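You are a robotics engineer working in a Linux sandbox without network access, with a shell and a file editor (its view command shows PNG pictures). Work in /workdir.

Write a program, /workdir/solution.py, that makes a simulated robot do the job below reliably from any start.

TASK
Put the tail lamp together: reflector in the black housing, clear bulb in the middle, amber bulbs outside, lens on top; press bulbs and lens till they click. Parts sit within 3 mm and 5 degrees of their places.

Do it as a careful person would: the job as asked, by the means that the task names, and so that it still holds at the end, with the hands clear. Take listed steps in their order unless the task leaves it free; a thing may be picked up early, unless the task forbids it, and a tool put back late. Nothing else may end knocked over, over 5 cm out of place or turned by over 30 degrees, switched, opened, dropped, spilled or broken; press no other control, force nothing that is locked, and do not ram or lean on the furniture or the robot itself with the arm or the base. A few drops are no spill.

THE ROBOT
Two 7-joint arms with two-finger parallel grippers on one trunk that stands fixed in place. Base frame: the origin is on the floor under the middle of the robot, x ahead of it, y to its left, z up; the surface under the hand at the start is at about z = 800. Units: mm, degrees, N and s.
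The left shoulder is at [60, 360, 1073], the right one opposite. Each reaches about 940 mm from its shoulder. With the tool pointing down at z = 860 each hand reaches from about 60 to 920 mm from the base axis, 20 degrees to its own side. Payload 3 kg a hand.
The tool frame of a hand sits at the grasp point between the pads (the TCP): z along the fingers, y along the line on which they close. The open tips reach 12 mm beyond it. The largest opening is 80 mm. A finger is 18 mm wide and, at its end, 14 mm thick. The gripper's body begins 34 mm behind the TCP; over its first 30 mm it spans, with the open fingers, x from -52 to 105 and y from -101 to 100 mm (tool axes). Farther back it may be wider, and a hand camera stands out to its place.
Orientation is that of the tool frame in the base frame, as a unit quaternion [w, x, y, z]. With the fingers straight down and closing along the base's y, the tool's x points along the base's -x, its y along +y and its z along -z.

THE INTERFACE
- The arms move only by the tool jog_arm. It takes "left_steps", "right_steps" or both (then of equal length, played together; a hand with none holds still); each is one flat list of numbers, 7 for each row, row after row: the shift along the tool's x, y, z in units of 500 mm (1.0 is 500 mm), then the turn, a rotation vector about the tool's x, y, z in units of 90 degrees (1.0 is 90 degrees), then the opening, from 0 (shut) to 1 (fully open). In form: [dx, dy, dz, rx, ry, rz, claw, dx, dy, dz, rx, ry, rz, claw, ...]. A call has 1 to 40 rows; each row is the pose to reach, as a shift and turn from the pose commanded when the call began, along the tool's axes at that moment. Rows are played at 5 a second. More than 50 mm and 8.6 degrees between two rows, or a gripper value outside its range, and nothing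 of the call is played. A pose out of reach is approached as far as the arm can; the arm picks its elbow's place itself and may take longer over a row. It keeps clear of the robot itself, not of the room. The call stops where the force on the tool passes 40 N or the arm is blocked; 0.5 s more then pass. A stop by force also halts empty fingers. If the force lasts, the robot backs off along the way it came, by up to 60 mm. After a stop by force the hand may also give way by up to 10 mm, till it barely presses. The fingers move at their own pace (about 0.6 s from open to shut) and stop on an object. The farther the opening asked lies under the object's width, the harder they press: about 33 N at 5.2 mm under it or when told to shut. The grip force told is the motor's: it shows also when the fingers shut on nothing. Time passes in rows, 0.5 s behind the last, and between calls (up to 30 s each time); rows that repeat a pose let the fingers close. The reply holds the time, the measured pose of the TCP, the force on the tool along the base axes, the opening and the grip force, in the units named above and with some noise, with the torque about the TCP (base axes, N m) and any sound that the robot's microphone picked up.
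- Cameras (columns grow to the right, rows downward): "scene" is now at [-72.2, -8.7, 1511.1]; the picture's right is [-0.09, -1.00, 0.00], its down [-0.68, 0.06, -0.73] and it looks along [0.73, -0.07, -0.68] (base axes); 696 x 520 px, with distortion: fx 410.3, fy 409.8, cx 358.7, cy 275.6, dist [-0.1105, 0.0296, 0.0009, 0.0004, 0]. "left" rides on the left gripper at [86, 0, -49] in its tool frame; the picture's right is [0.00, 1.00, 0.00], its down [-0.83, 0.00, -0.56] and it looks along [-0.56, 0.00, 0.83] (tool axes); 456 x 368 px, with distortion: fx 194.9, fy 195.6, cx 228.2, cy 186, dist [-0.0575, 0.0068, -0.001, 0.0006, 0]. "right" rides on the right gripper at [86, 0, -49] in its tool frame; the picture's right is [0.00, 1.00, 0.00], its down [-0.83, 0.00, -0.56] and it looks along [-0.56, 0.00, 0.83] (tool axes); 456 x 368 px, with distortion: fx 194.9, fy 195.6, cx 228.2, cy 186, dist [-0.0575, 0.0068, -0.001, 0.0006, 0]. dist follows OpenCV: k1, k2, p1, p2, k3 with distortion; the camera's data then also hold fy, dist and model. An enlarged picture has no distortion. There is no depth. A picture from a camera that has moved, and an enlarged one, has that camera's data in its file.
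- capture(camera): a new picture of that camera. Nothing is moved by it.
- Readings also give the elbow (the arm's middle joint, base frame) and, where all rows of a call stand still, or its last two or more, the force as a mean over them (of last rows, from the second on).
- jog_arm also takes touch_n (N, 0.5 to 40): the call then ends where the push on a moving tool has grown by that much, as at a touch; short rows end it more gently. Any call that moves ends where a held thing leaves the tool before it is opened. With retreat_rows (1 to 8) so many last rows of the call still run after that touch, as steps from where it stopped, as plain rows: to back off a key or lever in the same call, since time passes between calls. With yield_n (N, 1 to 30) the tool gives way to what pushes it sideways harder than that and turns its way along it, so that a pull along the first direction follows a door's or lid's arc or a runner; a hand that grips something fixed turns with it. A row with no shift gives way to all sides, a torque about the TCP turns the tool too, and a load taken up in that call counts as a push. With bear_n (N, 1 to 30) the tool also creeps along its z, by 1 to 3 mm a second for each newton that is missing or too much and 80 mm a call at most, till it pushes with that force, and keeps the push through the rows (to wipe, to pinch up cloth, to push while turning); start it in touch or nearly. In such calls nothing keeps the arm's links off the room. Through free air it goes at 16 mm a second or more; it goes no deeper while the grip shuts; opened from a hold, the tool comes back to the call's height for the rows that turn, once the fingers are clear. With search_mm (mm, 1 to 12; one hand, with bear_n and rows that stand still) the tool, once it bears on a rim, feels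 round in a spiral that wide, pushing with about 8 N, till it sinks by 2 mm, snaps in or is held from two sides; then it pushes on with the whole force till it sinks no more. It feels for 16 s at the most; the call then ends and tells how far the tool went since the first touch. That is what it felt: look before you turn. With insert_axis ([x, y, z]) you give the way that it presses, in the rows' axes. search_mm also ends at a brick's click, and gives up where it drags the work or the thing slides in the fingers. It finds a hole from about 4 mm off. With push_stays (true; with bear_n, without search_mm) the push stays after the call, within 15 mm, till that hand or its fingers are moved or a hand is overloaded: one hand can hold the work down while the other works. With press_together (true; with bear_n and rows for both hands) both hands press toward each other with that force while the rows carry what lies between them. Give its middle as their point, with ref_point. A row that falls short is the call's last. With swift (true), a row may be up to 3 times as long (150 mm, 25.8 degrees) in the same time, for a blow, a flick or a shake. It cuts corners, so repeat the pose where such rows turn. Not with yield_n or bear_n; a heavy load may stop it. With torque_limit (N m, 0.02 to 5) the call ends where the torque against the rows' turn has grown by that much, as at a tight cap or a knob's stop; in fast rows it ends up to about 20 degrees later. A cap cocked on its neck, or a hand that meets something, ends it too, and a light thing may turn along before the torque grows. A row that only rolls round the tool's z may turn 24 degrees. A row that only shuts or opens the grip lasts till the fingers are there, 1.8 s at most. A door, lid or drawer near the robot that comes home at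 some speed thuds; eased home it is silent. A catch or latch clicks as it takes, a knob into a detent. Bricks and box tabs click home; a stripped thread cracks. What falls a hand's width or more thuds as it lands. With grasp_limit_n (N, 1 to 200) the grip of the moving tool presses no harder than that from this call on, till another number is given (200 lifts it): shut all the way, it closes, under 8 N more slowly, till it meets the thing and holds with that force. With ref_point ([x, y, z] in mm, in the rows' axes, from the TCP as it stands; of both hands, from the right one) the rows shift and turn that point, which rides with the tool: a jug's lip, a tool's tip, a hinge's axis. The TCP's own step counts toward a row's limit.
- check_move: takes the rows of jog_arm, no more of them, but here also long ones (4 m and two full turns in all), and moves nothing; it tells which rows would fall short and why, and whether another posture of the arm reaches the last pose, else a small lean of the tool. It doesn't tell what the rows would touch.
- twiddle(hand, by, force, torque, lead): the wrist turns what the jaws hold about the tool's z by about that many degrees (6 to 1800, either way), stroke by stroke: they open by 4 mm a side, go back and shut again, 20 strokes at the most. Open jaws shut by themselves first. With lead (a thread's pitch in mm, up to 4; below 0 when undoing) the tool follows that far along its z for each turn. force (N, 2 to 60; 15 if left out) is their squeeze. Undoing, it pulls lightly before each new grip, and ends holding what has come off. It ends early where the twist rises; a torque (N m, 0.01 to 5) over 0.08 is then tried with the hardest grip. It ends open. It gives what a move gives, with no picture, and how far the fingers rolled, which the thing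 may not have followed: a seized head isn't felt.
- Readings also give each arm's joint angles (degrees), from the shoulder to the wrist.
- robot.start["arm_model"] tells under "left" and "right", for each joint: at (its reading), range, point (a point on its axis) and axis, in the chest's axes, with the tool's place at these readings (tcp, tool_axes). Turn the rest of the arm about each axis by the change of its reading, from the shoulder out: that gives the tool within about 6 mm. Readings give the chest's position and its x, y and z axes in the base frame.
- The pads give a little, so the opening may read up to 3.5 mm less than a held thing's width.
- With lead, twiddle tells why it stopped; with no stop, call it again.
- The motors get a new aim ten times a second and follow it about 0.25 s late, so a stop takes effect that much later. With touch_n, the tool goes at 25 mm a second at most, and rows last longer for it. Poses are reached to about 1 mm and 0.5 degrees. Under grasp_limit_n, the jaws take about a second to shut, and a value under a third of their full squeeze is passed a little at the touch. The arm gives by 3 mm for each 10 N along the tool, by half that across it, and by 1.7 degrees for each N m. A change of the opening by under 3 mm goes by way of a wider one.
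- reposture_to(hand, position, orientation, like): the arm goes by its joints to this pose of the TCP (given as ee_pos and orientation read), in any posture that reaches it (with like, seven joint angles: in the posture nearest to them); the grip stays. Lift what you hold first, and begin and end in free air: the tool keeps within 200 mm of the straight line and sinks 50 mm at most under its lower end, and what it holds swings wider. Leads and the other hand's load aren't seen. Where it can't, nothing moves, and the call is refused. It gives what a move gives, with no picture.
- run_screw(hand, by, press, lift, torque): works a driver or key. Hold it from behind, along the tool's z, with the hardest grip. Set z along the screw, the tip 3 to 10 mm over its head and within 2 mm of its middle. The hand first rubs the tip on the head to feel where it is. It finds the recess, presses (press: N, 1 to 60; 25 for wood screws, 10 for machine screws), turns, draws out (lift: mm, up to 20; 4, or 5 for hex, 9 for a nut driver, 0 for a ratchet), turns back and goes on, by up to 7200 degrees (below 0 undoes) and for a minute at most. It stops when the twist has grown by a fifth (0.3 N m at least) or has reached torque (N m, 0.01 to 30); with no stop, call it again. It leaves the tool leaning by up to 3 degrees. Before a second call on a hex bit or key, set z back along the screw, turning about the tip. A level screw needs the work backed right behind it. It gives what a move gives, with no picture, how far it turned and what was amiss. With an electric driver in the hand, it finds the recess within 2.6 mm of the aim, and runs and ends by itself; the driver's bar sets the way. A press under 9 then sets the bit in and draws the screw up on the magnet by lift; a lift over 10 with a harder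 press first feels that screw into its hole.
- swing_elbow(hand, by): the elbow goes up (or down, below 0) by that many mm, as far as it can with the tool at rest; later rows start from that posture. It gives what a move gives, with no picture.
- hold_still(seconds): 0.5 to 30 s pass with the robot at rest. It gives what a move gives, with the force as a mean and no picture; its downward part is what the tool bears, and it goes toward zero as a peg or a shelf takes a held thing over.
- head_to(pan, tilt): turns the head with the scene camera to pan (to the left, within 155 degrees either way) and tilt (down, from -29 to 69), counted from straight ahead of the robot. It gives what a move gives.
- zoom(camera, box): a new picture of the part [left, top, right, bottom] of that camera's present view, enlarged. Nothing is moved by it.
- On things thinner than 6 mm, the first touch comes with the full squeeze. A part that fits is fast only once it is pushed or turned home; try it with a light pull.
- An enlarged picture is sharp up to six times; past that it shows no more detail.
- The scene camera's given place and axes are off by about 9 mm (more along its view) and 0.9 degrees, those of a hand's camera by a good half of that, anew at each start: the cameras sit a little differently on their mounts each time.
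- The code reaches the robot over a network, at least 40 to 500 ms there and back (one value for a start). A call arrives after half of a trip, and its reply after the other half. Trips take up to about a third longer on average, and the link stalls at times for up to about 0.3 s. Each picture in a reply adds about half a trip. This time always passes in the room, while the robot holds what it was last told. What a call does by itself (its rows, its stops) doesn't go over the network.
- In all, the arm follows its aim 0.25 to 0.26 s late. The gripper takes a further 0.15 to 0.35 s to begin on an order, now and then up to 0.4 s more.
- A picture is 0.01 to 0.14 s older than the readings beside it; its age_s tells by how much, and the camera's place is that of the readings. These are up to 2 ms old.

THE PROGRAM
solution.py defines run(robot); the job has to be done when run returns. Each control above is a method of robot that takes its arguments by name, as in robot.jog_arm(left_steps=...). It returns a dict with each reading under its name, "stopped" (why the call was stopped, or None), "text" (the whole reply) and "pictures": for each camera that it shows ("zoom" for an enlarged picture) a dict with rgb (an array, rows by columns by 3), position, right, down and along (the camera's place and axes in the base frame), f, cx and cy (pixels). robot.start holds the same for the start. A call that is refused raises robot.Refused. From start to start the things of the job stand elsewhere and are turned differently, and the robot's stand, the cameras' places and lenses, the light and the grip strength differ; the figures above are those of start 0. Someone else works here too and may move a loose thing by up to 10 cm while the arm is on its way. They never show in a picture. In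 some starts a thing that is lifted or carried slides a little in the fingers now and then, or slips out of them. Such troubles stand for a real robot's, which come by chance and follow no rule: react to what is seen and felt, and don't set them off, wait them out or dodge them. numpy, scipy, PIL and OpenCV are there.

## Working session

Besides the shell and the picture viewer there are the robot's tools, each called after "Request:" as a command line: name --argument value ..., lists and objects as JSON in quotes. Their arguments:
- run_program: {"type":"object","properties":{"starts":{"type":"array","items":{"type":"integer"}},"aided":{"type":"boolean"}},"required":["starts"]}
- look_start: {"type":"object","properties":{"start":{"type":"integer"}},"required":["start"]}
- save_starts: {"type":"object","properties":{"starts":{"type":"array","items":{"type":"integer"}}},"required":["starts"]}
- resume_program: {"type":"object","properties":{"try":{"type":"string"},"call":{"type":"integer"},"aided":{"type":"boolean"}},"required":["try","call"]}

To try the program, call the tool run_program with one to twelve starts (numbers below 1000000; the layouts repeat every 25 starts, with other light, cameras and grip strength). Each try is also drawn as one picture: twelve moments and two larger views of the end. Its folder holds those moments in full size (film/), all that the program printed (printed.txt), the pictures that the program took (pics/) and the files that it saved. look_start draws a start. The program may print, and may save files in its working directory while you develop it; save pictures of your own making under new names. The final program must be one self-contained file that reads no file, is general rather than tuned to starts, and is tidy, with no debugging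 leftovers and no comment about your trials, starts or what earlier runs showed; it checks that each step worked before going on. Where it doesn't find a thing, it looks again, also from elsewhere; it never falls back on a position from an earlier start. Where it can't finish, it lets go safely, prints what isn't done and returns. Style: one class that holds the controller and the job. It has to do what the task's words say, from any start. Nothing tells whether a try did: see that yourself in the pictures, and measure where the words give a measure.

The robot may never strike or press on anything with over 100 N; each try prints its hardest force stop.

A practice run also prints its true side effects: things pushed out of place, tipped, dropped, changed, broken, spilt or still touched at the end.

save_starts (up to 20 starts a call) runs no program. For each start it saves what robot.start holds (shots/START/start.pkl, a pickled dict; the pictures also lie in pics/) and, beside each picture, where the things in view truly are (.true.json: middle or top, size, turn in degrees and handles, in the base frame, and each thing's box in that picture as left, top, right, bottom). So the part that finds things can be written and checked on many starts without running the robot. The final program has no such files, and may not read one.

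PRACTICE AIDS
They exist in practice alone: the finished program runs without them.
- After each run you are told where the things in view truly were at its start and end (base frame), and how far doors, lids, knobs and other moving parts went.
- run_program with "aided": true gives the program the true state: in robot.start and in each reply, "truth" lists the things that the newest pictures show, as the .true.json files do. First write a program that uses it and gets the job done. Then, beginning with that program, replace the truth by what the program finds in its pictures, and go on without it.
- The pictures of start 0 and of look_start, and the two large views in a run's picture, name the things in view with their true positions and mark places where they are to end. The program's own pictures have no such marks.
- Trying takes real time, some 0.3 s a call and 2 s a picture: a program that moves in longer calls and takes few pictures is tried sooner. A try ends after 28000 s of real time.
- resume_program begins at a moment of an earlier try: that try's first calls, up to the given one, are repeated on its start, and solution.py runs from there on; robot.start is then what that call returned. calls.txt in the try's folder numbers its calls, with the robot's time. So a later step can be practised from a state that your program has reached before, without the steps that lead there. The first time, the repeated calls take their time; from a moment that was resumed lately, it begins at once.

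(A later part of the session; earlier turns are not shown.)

```bash
cd /workdir && wc -l src/lamp.py && cat src/lamp.py
```

```text
826 src/lamp.py
"""Puts the tail lamp together: reflector, three bulbs and lens go into the black housing.

Parts are found by matching outlines of their edges to the pictures. A part's pose is (p, R): the
middle of its foot, and its axes with x along its length and z up. A hand's stance is the array
(x, y, z, yaw, pitch, roll) of its TCP. Units are mm, degrees and N.
"""
import itertools

import cv2
import numpy as np
from scipy.optimize import least_squares
from scipy.spatial.transform import Rotation

HANDS = ("left", "right")
SIDE = {"left": 1, "right": -1}
UP = np.array([0.0, 0.0, 1.0])
TABLE = 800.0
REACH = 698.0      # longest usable stretch between shoulder and wrist
CARRY = 64.0       # height of a carried part's foot above the table
CLEAR = 900.0      # height at which the empty hand passes over everything
FLOOR = 8.0        # height of the housing's floor, on which the reflector sits

# width: between the jaws; grip: their force; hold: height of the TCP over the foot; tall: the part's height.
# Heights of the foot: rest, where it is picked; entry, as it meets the lamp; guided, down to which
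# the hand takes it; seat, in the finished lamp.
BULB = dict(width=20, grip=15, hold=35, tall=41, rest=10, entry=17, guided=12.3, seat=8)
PARTS = {
    "reflector": dict(width=49, grip=20, hold=24, tall=26, rest=0, entry=24, guided=13.5, seat=FLOOR),
    "lens": dict(width=58, grip=20, hold=21, tall=31, rest=0, entry=34, guided=24, seat=24),
    "clear": BULB,
    "amber": BULB,
}
BULBS = ("clear", "amber")
SURE = dict(housing=0.45, reflector=0.42, lens=0.28, clear=0.47, amber=0.2, slot=0.35, through_lens=0.17)
# Turn, pitch, distance and side step of the looks that calibrate a hand's camera.
LOOKS = ((10, 5, 280, 0), (10, 5, 220, 90), (10, 5, 220, -90), (120, -20, 170, 0), (120, -20, 280, 130),
         (120, -20, 280, -130), (185, -30, 280, 0), (185, -30, 170, 0))
NUDGES = ((0, 0), (0, 0), (0, 1), (0, -1), (1, 0), (-1, 0), (1, 1), (-1, -1), (1, -1), (-1, 1))

# How the inside of an edge differs from its outside, as weights on log(red, green, blue).
BRIGHT = np.array([1.0, 1.0, 1.0]) / 3
GREY = np.array([-1.0, 0.0, 1.0])
RED = np.array([0.6, -0.6, 0.0])
AMBER = np.array([1.5, -1.1, 0.35])


def spin(degrees):
    return Rotation.from_euler("z", degrees, degrees=True).as_matrix()


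def heading(R):
    return np.degrees(np.arctan2(-R[0, 1], R[1, 1]))


def wrap(angle, period=180):
    return (angle + period / 2) % period - period / 2


def unit(v):
    return v / np.linalg.norm(v)


def apart(a, b):
    return np.linalg.norm(a[:2] - b[:2])


def circle(count):
    angles = np.arange(count) * 2 * np.pi / count
    return np.c_[np.cos(angles), np.sin(angles), np.zeros(count)]


def tool_axes(yaw, pitch, roll=0):
    """Fingers down, turned by yaw; a positive pitch leans them away from the camera's side."""
    return Rotation.from_euler("yxz", [180 - pitch, roll, yaw], degrees=True).as_matrix()


def stance(p, R, near):
    """The stance of a tool at p with axes R; its yaw is the turn nearest to `near`."""
    lean, roll, yaw = Rotation.from_matrix(R).as_euler("yxz", degrees=True)
    return np.r_[p, near + wrap(yaw - near, 360), wrap(180 - lean, 360), roll]


def offset_by(start, way):
    return start + np.r_[way, 0, 0, 0]


class TailLampJob:
    def __init__(self, robot):
        self.robot = robot
        self.now = robot.start
        self.sounds = []
        self.aim = {}
        self.claw = {}
        self.shoulder = {}
        self.camera = {}
        for hand in HANDS:
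            self.aim[hand] = stance(*self.pose(hand), 0)
            self.claw[hand] = min(1.0, self.now[hand + "_opening"] / 80)
            self.shoulder[hand] = np.add(self.now["chest position"], self.now["arm_model"][hand]["point"][0])
            p, R = self.pose(hand)
            view = self.as_view(self.now["pictures"][hand], np.zeros(6))
            self.camera[hand] = dict(view, eye=R.T @ (view["eye"] - p), axes=R.T @ view["axes"])
        self.mount = {}
        self.table = dict(left=TABLE, right=TABLE, scene=TABLE)
        self.skew = np.zeros(3)
        self.shapes = self.make_shapes()
        self.hand = "right"
        self.pan = None
        self.held = None
        self.fallen = None
        self.snags = []
        self.known = {}
        self.fitted = []

    # ---- Moving

    def pose(self, hand):
        w, x, y, z = self.now[hand + "_orientation"]
        return np.array(self.now[hand + "_ee_pos"], float), Rotation.from_quat([x, y, z, w]).as_matrix()

    def jog(self, rows, **options):
        self.now = self.robot.jog_arm(**{self.hand + "_steps": [float(v) for row in rows for v in row]}, **options)
        self.sounds += [sound for sound in ("pop", "snap") if sound in str(self.now.get("heard"))]
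        return not self.now["stopped"] and not any("out of reach" in key for key in self.now)

    def move(self, path, step=40.0, **options):
        """Takes the working hand to a stance, or through several; tells whether it got there."""
        hand = self.hand
        path = np.vstack([self.aim[hand], path])
        ways = np.diff(path, axis=0)
        lengths = np.maximum(np.linalg.norm(ways[:, :3], axis=1) / step, np.linalg.norm(ways[:, 3:], axis=1) / min(7.5, 1.5 * step))
        marks = np.r_[0, np.cumsum(lengths)]
        count = max(1, int(np.ceil(marks[-1])))
        stances = np.column_stack([np.interp(np.arange(1, count + 1) * marks[-1] / count, marks, column) for column in path.T])
        for leg in np.array_split(stances, (count + 21) // 22):
            start = self.aim[hand]
            back = tool_axes(*start[3:]).T
            rows = [[*(back @ (q - start)[:3] / 500), *(Rotation.from_matrix(back @ tool_axes(*q[3:])).as_rotvec(degrees=True) / 90),
                     self.claw[hand]] for q in leg]
            if not self.jog(rows + rows[-1:], **options):
                self.aim[hand] = stance(*self.pose(hand), (start[3] + leg[-1, 3]) / 2)
                return False
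            self.aim[hand] = leg[-1]
        return True

    def lift(self, height, **options):
        return self.move(offset_by(self.aim[self.hand], height * UP), **options)

    def settle(self, goal, **options):
        """Moves, then works off the error that the play in the joints leaves."""
        for _ in range(5):
            if not self.move(goal, **options):
                return False
            error = stance(*self.pose(self.hand), goal[3]) - goal
            if np.linalg.norm(error[:2]) < 0.45 and abs(error[2]) < 0.8 and abs(error[3]) < 0.3:
                break
            self.aim[self.hand] = goal + 0.6 * error
        return True

    def jaws(self, width, **options):
        self.claw[self.hand] = min(1.0, width / 80)
        self.jog([[0] * 6 + [self.claw[self.hand]]], **options)

    def rise(self, height=CLEAR):
        below = height - self.aim[self.hand][2]
        return below < 3 or self.lift(below, step=15)

    def travel(self, goal, step=40.0):
        """Goes to a stance in free air, drawing the arm in wherever it would be overstretched."""
        if not self.rise(min(CLEAR, goal[2])):
            return False
        path = np.linspace(self.aim[self.hand], goal, 25)[1:]
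        for q in path:
            inward = unit((self.shoulder[self.hand] - q[:3]) * [1, 1, 0])
            while self.stretch(self.hand, q[:3], *q[3:]) > REACH + 4:
                q[:3] += 2 * inward
        arrived = self.move(path, step)
        self.aim[self.hand] = stance(*self.pose(self.hand), self.aim[self.hand][3])
        return arrived

    def park(self):
        self.rise(CLEAR + 30)
        self.travel(np.array([380, 400 * SIDE[self.hand], 1090, 0, 0, 0]))

    def use(self, hand):
        if hand != self.hand:
            self.park()
            self.hand = hand
        if hand not in self.mount:
            self.calibrate()

    def bearing(self, hand, p):
        way = p - self.shoulder[hand]
        return np.degrees(np.arctan2(way[1], way[0]))

    def stretch(self, hand, p, *angles):
        """Distance that the upper arm and forearm must span for this stance."""
        along = tool_axes(*angles)[:, 2]
        span = self.shoulder[hand] - (p - 207 * along)
        return np.hypot(np.linalg.norm(np.cross(span, along)) - 88, span @ along)

    # ---- Outlines of the parts

    @staticmethod
    def edges(points, normals, colour, breadth):
        """Rows of point, outward normal, colour step and the widest gap at which the step shows."""
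        rows = np.empty((len(points), 10))
        rows[:, :3], rows[:, 3:6], rows[:, 6:9], rows[:, 9] = points, normals, colour, breadth
        return rows

    def make_shapes(self):
        def line(a, b, normal, colour, breadth, count):
            return self.edges(np.linspace(a, b, count), normal, colour, breadth)

        def frame(x, hx, hy, z, colour, breadth, corner, counts):
            lx, ly = hx - corner, hy - corner
            return np.vstack(
                [line((x - lx, s * hy, z), (x + lx, s * hy, z), (0, s, 0), colour, breadth, counts[0]) for s in (1, -1)]
                + [line((x + s * hx, -ly, z), (x + s * hx, ly, z), (s, 0, 0), colour, breadth, counts[1]) for s in (1, -1)])

        def wire(a, b, across, colour, count):
            across = np.array(across)
            return np.vstack([line(a + s * across, b + s * across, s * unit(across), colour, 1, count) for s in (1, -1)])

        def stem(wedge, filament):
            return np.vstack([frame(0, 8.05, 2.5, 9.1, wedge, 1, 0.8, (10, 3)),
                              wire((-3.5, 0, 25.8), (3.5, 0, 25.8), (0, 0.5, 0), filament, 6)]
                             + [wire((s * 3.27, 0, 13.1), (s * 3.9, 0, 23.8), (0.35, 0, 0), filament, 5) for s in (1, -1)])

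        cells = (-50, 0, 50)
        pale = GREY + 0.5 * BRIGHT
        arc = np.linspace(0, np.pi / 2, 10)
        profile = np.r_[np.c_[10 * np.sin(arc), 14.6 - 7.2 * np.cos(arc)], np.c_[10 * np.sin(arc), 32.5 + 8.6 * np.cos(arc)]]
        return dict(
            housing=np.vstack([frame(0, 80, 29.1, 23.7, GREY - 0.3 * BRIGHT, 9, 7, (14, 6)),
                               frame(0, 75.8, 24.9, 23.7, -BRIGHT, 2.5, 4, (14, 6))]
                              + [self.edges(12.15 * circle(16) + (x, 0, 17.1), circle(16), BRIGHT, 9) for x in cells]
                              + [frame(x, 8, 2.55, 17.1, -BRIGHT, 2.5, 1.5, (4, 2)) for x in cells]),
            slot=frame(0, 8, 2.55, 17.1, -BRIGHT, 2.5, 1.2, (8, 4)),
            reflector=np.vstack([frame(0, 75.55, 24.55, 26, GREY + 0.3 * BRIGHT, 9, 4, (20, 10))]
                                + [frame(x, 23.2, 22.35, 26, -BRIGHT, 2.5, 6, (5, 6)) for x in cells]),
            lens=np.vstack([frame(0, 27.4, 28.4, 31, RED, 9, 3, (10, 14))]
                           + [line((s * 32, t * 28.9, 31), (s * 72, t * 28.9, 31), (0, t, 0), pale, 9, 7)
                              for s in (1, -1) for t in (1, -1)]
                           + [line((s * 79.8, -21, 31), (s * 79.8, 21, 31), (s, 0, 0), pale, 9, 7) for s in (1, -1)]),
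            clear=stem(GREY + 2 * BRIGHT, -2 * BRIGHT),
            amber=stem((-4, 2, 0), (-3, 0, 0)),
            glass=np.vstack([radius * circle(48) + z * UP for radius, z in profile]))

    def outline(self, kind, eye):
        """The edges of a part that show from `eye`, all in the part's own axes."""
        rows = self.shapes[kind]
        if kind == "lens":
            rows = rows.copy()
            wall_shows = ((eye - rows[:, :3]) * rows[:, 3:6]).sum(1) > 0
            on_wall = (rows[:, 3] == 0) | (abs(rows[:, 0]) > 70)
            rows[wall_shows & on_wall, 2] = 0
        elif kind in BULBS:
            glass = self.shapes["glass"]
            sight = unit(25 * UP - eye)
            across = unit(np.cross(sight, [0.6, 0.8, 0.01]))
            normals = circle(40)[:, :2] @ [across, np.cross(sight, across)]
            rays = (glass - eye) / ((glass - eye) @ sight)[:, None]
            contour = glass[np.argmax(rays @ normals.T, 0)]
            rows = np.vstack([rows, self.edges(contour, normals, GREY + BRIGHT if kind == "clear" else AMBER, 9)])
        return rows

    # ---- Pictures and matching

    @staticmethod
    def as_view(picture, mount):
        """A picture with its camera's place corrected by `mount` (shift and turn in camera axes)."""
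        axes = Rotation.from_matrix(np.column_stack([picture["right"], picture["down"], picture["along"]])).as_matrix()
        return dict(rgb=picture["rgb"], f=picture["f"], centre=np.array([picture["cx"], picture["cy"]]), logs={},
                    eye=picture["position"] + axes @ mount[:3], picture=picture,
                    axes=axes @ Rotation.from_rotvec(mount[3:], degrees=True).as_matrix())

    @staticmethod
    def project(view, points):
        q = (points - view["eye"]) @ view["axes"]
        return view["f"] * q[..., :2] / np.maximum(q[..., 2:], 1) + view["centre"]

    @staticmethod
    def log_colours(view, blur):
        if blur not in view["logs"]:
            view["logs"][blur] = np.log(cv2.GaussianBlur(view["rgb"].astype(np.float32), (0, 0), blur) + 15)
        return view["logs"][blur]

    def picture(self, point, radius, camera=None):
        """An enlarged picture of the surroundings of a point, by default from the working hand."""
        camera = camera or self.hand
        whole = self.camera[camera]
        if camera in HANDS:
            p, R = self.pose(camera)
            whole = dict(whole, eye=p + R @ whole["eye"], axes=R @ whole["axes"])
        size = np.array(whole["rgb"].shape[1::-1])
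        depth = max(20, (point - whole["eye"]) @ whole["axes"][:, 2])
        half = size * np.clip(whole["f"] * radius / depth / size[1], 0.1, 0.5)
        middle = np.clip(self.project(whole, point), half, size - half)
        reply = self.robot.zoom(camera=camera, box=[int(v) for v in np.r_[middle - half, middle + half]])
        return dict(self.as_view(reply["pictures"]["zoom"], self.mount.get(camera, np.zeros(6))), camera=camera)

    def agreement(self, view, kind, p, R, shifts, gap):
        """For each shift of the pose: how well the colours step across the edges, from -1 to 1."""
        pixel = np.linalg.norm(view["eye"] - p) / view["f"]
        gap = max(gap, 0.8 * pixel)
        rows = self.outline(kind, (view["eye"] - p) @ R)
        rows = rows[rows[:, 9] >= min(gap, rows[:, 9].max())]
        colours = self.log_colours(view, round(max(0.6, 0.5 * gap / pixel) * 3) / 3)
        moved = (shifts @ view["axes"]).astype(np.float32)[:, None]
        sides = []
        for offset in (-gap, gap):
            points = (rows[:, :3] + offset * rows[:, 3:6]) @ R.T + p
            q = ((points - view["eye"]) @ view["axes"]).astype(np.float32) + moved
            pixels = q[..., :2] * (np.float32(view["f"]) / np.maximum(q[..., 2:], 1)) + view["centre"].astype(np.float32)
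            sides.append(cv2.remap(colours, pixels, None, cv2.INTER_LINEAR, borderValue=(np.nan,) * 3))
        step = np.nan_to_num(np.einsum("nmc,mc->nm", sides[0] - sides[1], rows[:, 6:9].astype(np.float32)))
< truncated lines 320-534 >
....norm(view["eye"] - p) / view["f"] / np.sqrt(len(points))
                sightings.append((picture, self.project(view, points @ R.T + p), weight))

            def errors(x):
                placed = points @ spin(x[9]).T + x[6:9]
                seen = [(self.project(self.as_view(picture, x[:6]), placed) - pixels).ravel() * weight for picture, pixels, weight in sightings]
                return np.concatenate(seen + [0.15 * np.r_[x[:6], x[8] - height] / [4, 4, 8, 0.4, 0.4, 0.4, 1]])

            fit = least_squares(errors, x)
            x = fit.x
        return x, np.sqrt(2 * fit.cost / len(views))

    # ---- Picking

    @staticmethod
    def grasp_point(kind, p, R, yaw, pitch):
        """Where the TCP takes a part: so high that the fingertips stay above the lamp while it is guided in."""
        tips = p + (PARTS[kind]["hold"] - 12 + 9 * abs(np.sin(np.radians(pitch)))) * R[:, 2]
        return tips - 12 * tool_axes(yaw, pitch)[:, 2]

    def strain(self, hand, p, yaw, pitch, tops):
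        """How far a pose lies beyond the arm's reach or the wrist's turn, or dips the gripper's body onto `tops`."""
        stretch = max(self.stretch(hand, p + z * UP, yaw, pitch) for z in (0, 50))
        turn = SIDE[hand] * (yaw - self.bearing(hand, p))
        q = (tops - p) @ tool_axes(yaw, pitch)
        under = (q[:, 0] > -60) & (q[:, 0] < 113) & (abs(q[:, 1]) < 108)
        dip = np.max(-30 - q[under, 2], initial=0)
        return max(0, stretch - 680) + 5 * max(0, stretch - REACH) + 5 * max(0, -195 - turn, turn - 105) + 3 * dip

    def plan(self, kind, offset):
        """Hand, yaw and pitch of the grip that suits both the part's place and its seat."""
        (source, S), (target, T) = self.known[kind], self.socket(offset)
        target = target + PARTS[kind]["guided"] * UP
        tops = [self.socket(o)[0] + 49 * UP for k, o in self.fitted if k in BULBS]
        if "amber" in self.known:
            p, row = self.known["clear" if kind == "clear" else "amber"]
            tops += [p + 44 * n * row[:, 0] + 41 * UP for n in range(-2, 3)]
        tops = np.reshape(tops, (-1, 3))
        options = []
        for hand in HANDS:
            if kind in BULBS:
                facing = wrap(heading(S) + 90) - 180 * SIDE[hand]
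                grips = [(facing + off, pitch, 0.2 * abs(off) + abs(pitch + 24)) for off in range(-40, 41, 5) for pitch in range(-35, -10, 5)]
            else:
                grips = [(wrap(heading(S)) + half, pitch, abs(pitch)) for half in (-180, 0, 180) for pitch in (0, 10, -10, -20)]
            for yaw, pitch, cost in grips:
                cost += 8 * (hand != self.hand)
                cost += 15 * sum(np.exp(-(wrap(yaw - y, 360) / 20) ** 2 - ((pitch - t) / 6) ** 2) for y, t in self.snags)
                cost += 2 * self.strain(hand, self.grasp_point(kind, source, S, yaw, pitch), yaw, pitch, tops)
                for half in (0,) if kind in BULBS else (-180, 0, 180):
                    end = yaw + wrap(heading(T) - heading(S)) + half
                    strain = self.strain(hand, self.grasp_point(kind, target, T, end, pitch), end, pitch, tops)
                    options.append((cost + 2 * strain + 0.05 * abs(end - yaw) + 0.03 * abs(end + 90 * SIDE[hand]), hand, yaw, pitch, end))
        return min(options)[1:]

    def approach(self, kind, yaw, pitch, along):
        """Lowers the open jaws round a part, looking on the way; False if it is not where it was."""
        for height, play in ((70, 12), (30, 3), (0, 3)):
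            p, R = self.known[kind]
            goal = np.r_[self.grasp_point(kind, p + along * R[:, 0], R, yaw, pitch) + height * UP, yaw, pitch, 0]
            if height == 70:
                self.travel(np.r_[goal[:2], max(CLEAR, goal[2]), goal[3:]])
            elif not (self.move(goal, step=20) if height else self.settle(goal, step=10, touch_n=4)):
                self.snags.append((yaw, pitch))
                return False
            if not self.measure(kind, *((65, 115) if kind not in BULBS else (50, 75) if height else (10, 35))):
                self.rise()
                self.search(kind)
                return False
            turned = wrap(heading(self.known[kind][1]) - heading(R))
            if apart(p, self.known[kind][0]) > play or (kind not in BULBS and abs(turned) > play):
                return False
            yaw += 0 if kind in BULBS else turned
        return True

    def pick(self, kind, offset):
        """Takes a part and notes how it sits in the hand."""
        part = PARTS[kind]
        self.snags = []
            self.search(kind)
        for _ in range(12):
            hand, yaw, pitch, end = self.plan(kind, offset)
            self.use(hand)
            room, along = (10, 0) if kind in BULBS else ((16, 0), (7, 0), (7, 18), (7, -18))[len(self.snags) % 4]
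            self.jaws(part["width"] + room)
            if self.approach(kind, yaw, pitch, along):
                self.jaws(0, grasp_limit_n=part["grip"])
                if abs(self.now[hand + "_opening"] - part["width"]) < 4 and self.measure(kind, 10, 35 if kind in BULBS else 115):
                    (p, R), (tcp, axes) = self.known[kind], self.pose(hand)
                    self.held = dict(kind=kind, p=axes.T @ (p - tcp), R=axes.T @ R, end=end, home=self.aim[hand])
                    self.fallen = None
                    return
                self.jaws(part["width"] + room)
            self.rise()
        raise RuntimeError(f"the {kind} part could not be picked")

    # ---- Carrying and fitting

    def held_pose(self):
        tcp, axes = self.pose(self.hand)
        return tcp + axes @ self.held["p"], axes @ self.held["R"]

    def holding(self):
        return self.now[self.hand + "_opening"] > PARTS[self.held["kind"]]["width"] - 5

    def slid(self):
        """Looks at the held part and notes how it sits in the fingers now; tells whether it has slid."""
        kind = self.held["kind"]
        p, R = self.held_pose()
        tcp, tool = self.pose(self.hand)
        axes = spin(heading(tool))
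        view = self.picture(p + 20 * UP, 32 if kind in BULBS else 110)
        stayed = self.match(view, kind, p, R, (1, 2, 0), gap=0.6, axes=axes)[0]
        if kind in BULBS:
            _, q, Q = self.match(view, kind, p, R, (8, 2, 10), gap=1.5, axes=axes)[0]
            moved = self.match(view, kind, q, Q, (3, 1, 3), (0, 11, 40), gap=0.8, axes=axes)[0]
        else:
            moved = self.match(view, kind, p, R, (12, 2, 10), (0, 8, 2), axes=axes)[0]
        slid = moved[0] > stayed[0] + 0.06
        _, q, Q = moved if slid else stayed
        self.held.update(p=tool.T @ (q - tcp), R=tool.T @ Q)
        return slid

    def stance_for(self, offset, height, nudge=(0, 0)):
        """The stance that puts the held part's foot at a height over its place in the lamp."""
        p, R = self.socket(offset)
        end = self.held["end"]
        options = [stance(p + R @ np.r_[nudge, height] - axes @ self.held["p"], axes, end)
                   for axes in (R @ self.held["R"].T, spin(180) @ R @ self.held["R"].T)]
        return min(options, key=lambda option: abs(option[3] - end))

    def sight_lamp(self, offset):
        """Measures the lamp past the held part until two looks agree."""
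        bulb = self.held["kind"] in BULBS
        for attempt in range(8):
            before = self.known["lamp"][0]
            over = self.stance_for(offset, CARRY)
            ahead, aside, _ = spin(over[3]).T
            aside = aside * np.sign(aside @ (self.shoulder[self.hand] - over[:3]))
            wide = attempt in (3, 6)
            self.travel(offset_by(over, 150 * UP + 120 * aside if wide else 15 * ahead if bulb else 125 * aside + 40 * UP), step=25)
            if not self.holding():
                return
            if not self.measure("lamp", 135, 115 if attempt < 3 else 200):
                if attempt == 6:
                    self.search("lamp")
            elif apart(before, self.known["lamp"][0]) < 6 and not wide:
                return
        raise RuntimeError("the lamp was not found")

    def correct_lamp(self, kind, p, radius, reach, sure):
        """Corrects the lamp's place by one of its parts, looked at from close by."""
        lamp, R = self.known["lamp"]
        score, q, _ = self.match(self.picture(p + 20 * UP, radius), kind, p, R, (reach, reach, 0), gap=1.2)[0]
        if score > sure:
            self.known["lamp"] = lamp + q - p, R

    def corner_first(self):
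        """Dips one corner of the reflector into the housing, nests it in the housing's corner and levels out."""
        p, R = self.socket(0)
        level = self.stance_for(0, 0)
        corner = p + R @ [75.5, 24.5, 0]
        rim = PARTS["reflector"]["entry"]
        path = []
        for tilt, push, height in ((1, -4.5, 8), (1, -4.5, -4.5), (1, 2, -4.5), (0, 3.5, -4.5)):
            turn = Rotation.from_rotvec(R @ [-9 * tilt, 3 * tilt, 0], degrees=True).as_matrix()
            tcp = corner + turn @ (level[:3] - corner) + R @ [push, push, rim + height]
            path.append(stance(tcp, turn @ tool_axes(*level[3:]), level[3]))
        return self.settle(path[0], step=3, touch_n=4) and self.move(path[1:], step=1.2, touch_n=5)

    def lower_in(self, offset):
        """Carries the held part to the lamp and guides it into its place; tells whether that worked."""
        kind = self.held["kind"]
        part = PARTS[kind]
        for attempt, nudge in enumerate(NUDGES if kind in BULBS else NUDGES[:2]):
            self.sight_lamp(offset)
            if not self.holding():
                return False
            if kind in BULBS:
                self.correct_lamp("slot", self.socket(offset)[0], 35, 2.5, SURE["slot"])
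            if attempt or kind in BULBS:
                self.slid()
            if (self.move(self.stance_for(offset, CARRY), step=25)
                    and self.move(self.stance_for(offset, part["entry"] + 10), step=10, touch_n=4)
                    and self.holding() and (kind not in BULBS or self.in_place("lamp"))):
                if kind == "lens":
                    self.correct_lamp("reflector", self.socket(0)[0] + FLOOR * UP, 110, 5, SURE["through_lens"])
                self.slid()
                if (self.corner_first() if kind == "reflector" else
                        self.settle(self.stance_for(offset, part["entry"] + 2.5, nudge), step=5, touch_n=4)):
                    self.lift(self.stance_for(offset, part["guided"])[2] - self.aim[self.hand][2], step=1.5, touch_n=4)
                    height = self.held_pose()[0][2] - self.table[self.hand]
                    if self.holding() and (self.clicked() or height < (part["entry"] + part["guided"]) / 2):
                        return True
            if not self.holding():
                break
        return False

    def put_back(self):
        """Lowers the held part to where it was taken."""
        home = self.held["home"]
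        self.travel(offset_by(home, CARRY * UP), step=25)
        self.move(offset_by(home, 20 * UP), step=10, touch_n=4)
        self.settle(home, step=3, touch_n=3)

    def let_go(self):
        self.jaws(PARTS[self.held["kind"]]["width"] + 14)
        self.held = None

    def clicked(self):
        return self.sounds[-1:] == ["snap"]

    def press(self):
        """Pushes down in small steps until the click."""
        for _ in range(8):
            if self.clicked() or self.now[self.hand + "_wrist_force"][2] > 22:
                break
            self.lift(-1.5, step=0.75)

    def sits_in_lamp(self, kind, offset):
        """Looks whether a part stands upright in its place in the lamp."""
        p, R = self.socket(offset)
        yaw, pitch = self.aim[self.hand][3:5]
        seat = PARTS[kind]["seat"]
        if kind in BULBS:
            self.travel(np.r_[self.grasp_point(kind, p + 40 * UP, R, yaw, pitch), yaw, pitch, 0], step=15)
            self.measure("lamp", 10)
            p, R = self.socket(offset)
            score, q, Q = self.match(self.picture(p + 30 * UP, 40), kind, p + (seat + 2) * UP, R, (3, 3, 3), gap=1, axes=R)[0]
            return self.clicked() or score > SURE[kind] * 0.65
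        self.travel(np.r_[p + 125 * UP, yaw + wrap(heading(R) - yaw), pitch, 0], step=20)
        score, q, Q = self.match(self.picture(p + 30 * UP, 110), kind, p + seat * UP, R, (8, 8, 8), (6, 6, 4), axes=R)[0]
        if score < SURE[kind] or abs(q[2] - p[2] - seat) > 3 or Q[2, 2] < np.cos(np.radians(3)):
            return False
        self.known["lamp"] = q, spin(heading(Q))
        return True

    def press_home(self, kind, offset):
        """Presses a bulb or the lens down with the shut fingertips; tells whether it has clicked."""
        for _ in range(3):
            if self.clicked():
                break
            self.jaws(0)
            angles = self.aim[self.hand][3:]
            top = self.socket(offset)[0] + (PARTS[kind]["seat"] + PARTS[kind]["tall"]) * UP
            self.settle(np.r_[top - 3 * UP - 22 * tool_axes(*angles)[:, 2], angles], step=10, touch_n=4)
            if not self.lift(-10, step=1.5, touch_n=3):
                self.press()
            self.lift(20, step=15)
        return self.clicked()

    def fit(self, kind, offset):
        """Brings one part into the lamp and checks that it sits there."""
        for _ in range(8):
            self.pick(kind, offset)
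            self.sounds = []
            if self.lower_in(offset):
                if kind == "lens":
                    self.press()
            elif self.holding():
                self.put_back()
            p, R = self.held_pose()
            self.let_go()
            near = apart(p, self.socket(offset)[0]) < 40
            if near and self.sits_in_lamp(kind, offset) and (kind == "reflector" or self.press_home(kind, offset)):
                self.fitted.append((kind, offset))
                return
            self.fallen, self.known[kind] = kind, (p, spin(heading(R)))
            self.search(kind)
        raise RuntimeError(f"the {kind} part does not stay in the lamp")

    def run(self):
        steps = (("reflector", 0), ("clear", 0), ("amber", -50), ("amber", 50), ("lens", 0))
        try:
            for self.hand in HANDS:
                self.park()
            for thing in ("lamp", "reflector", "amber", "clear", "lens"):
                self.search(thing)
            self.use("right")
            for kind, offset in steps:
                self.fit(kind, offset)
        except (RuntimeError, self.robot.Refused) as trouble:
            print(f"Stopped: {trouble}. Not fitted:", ", ".join(kind for kind, _ in steps[len(self.fitted):]))
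            if self.held:
                if self.holding():
                    self.put_back()
                self.let_go()
        else:
            print("The tail lamp is together.")
        self.park()


def run(robot):
    TailLampJob(robot).run()
```

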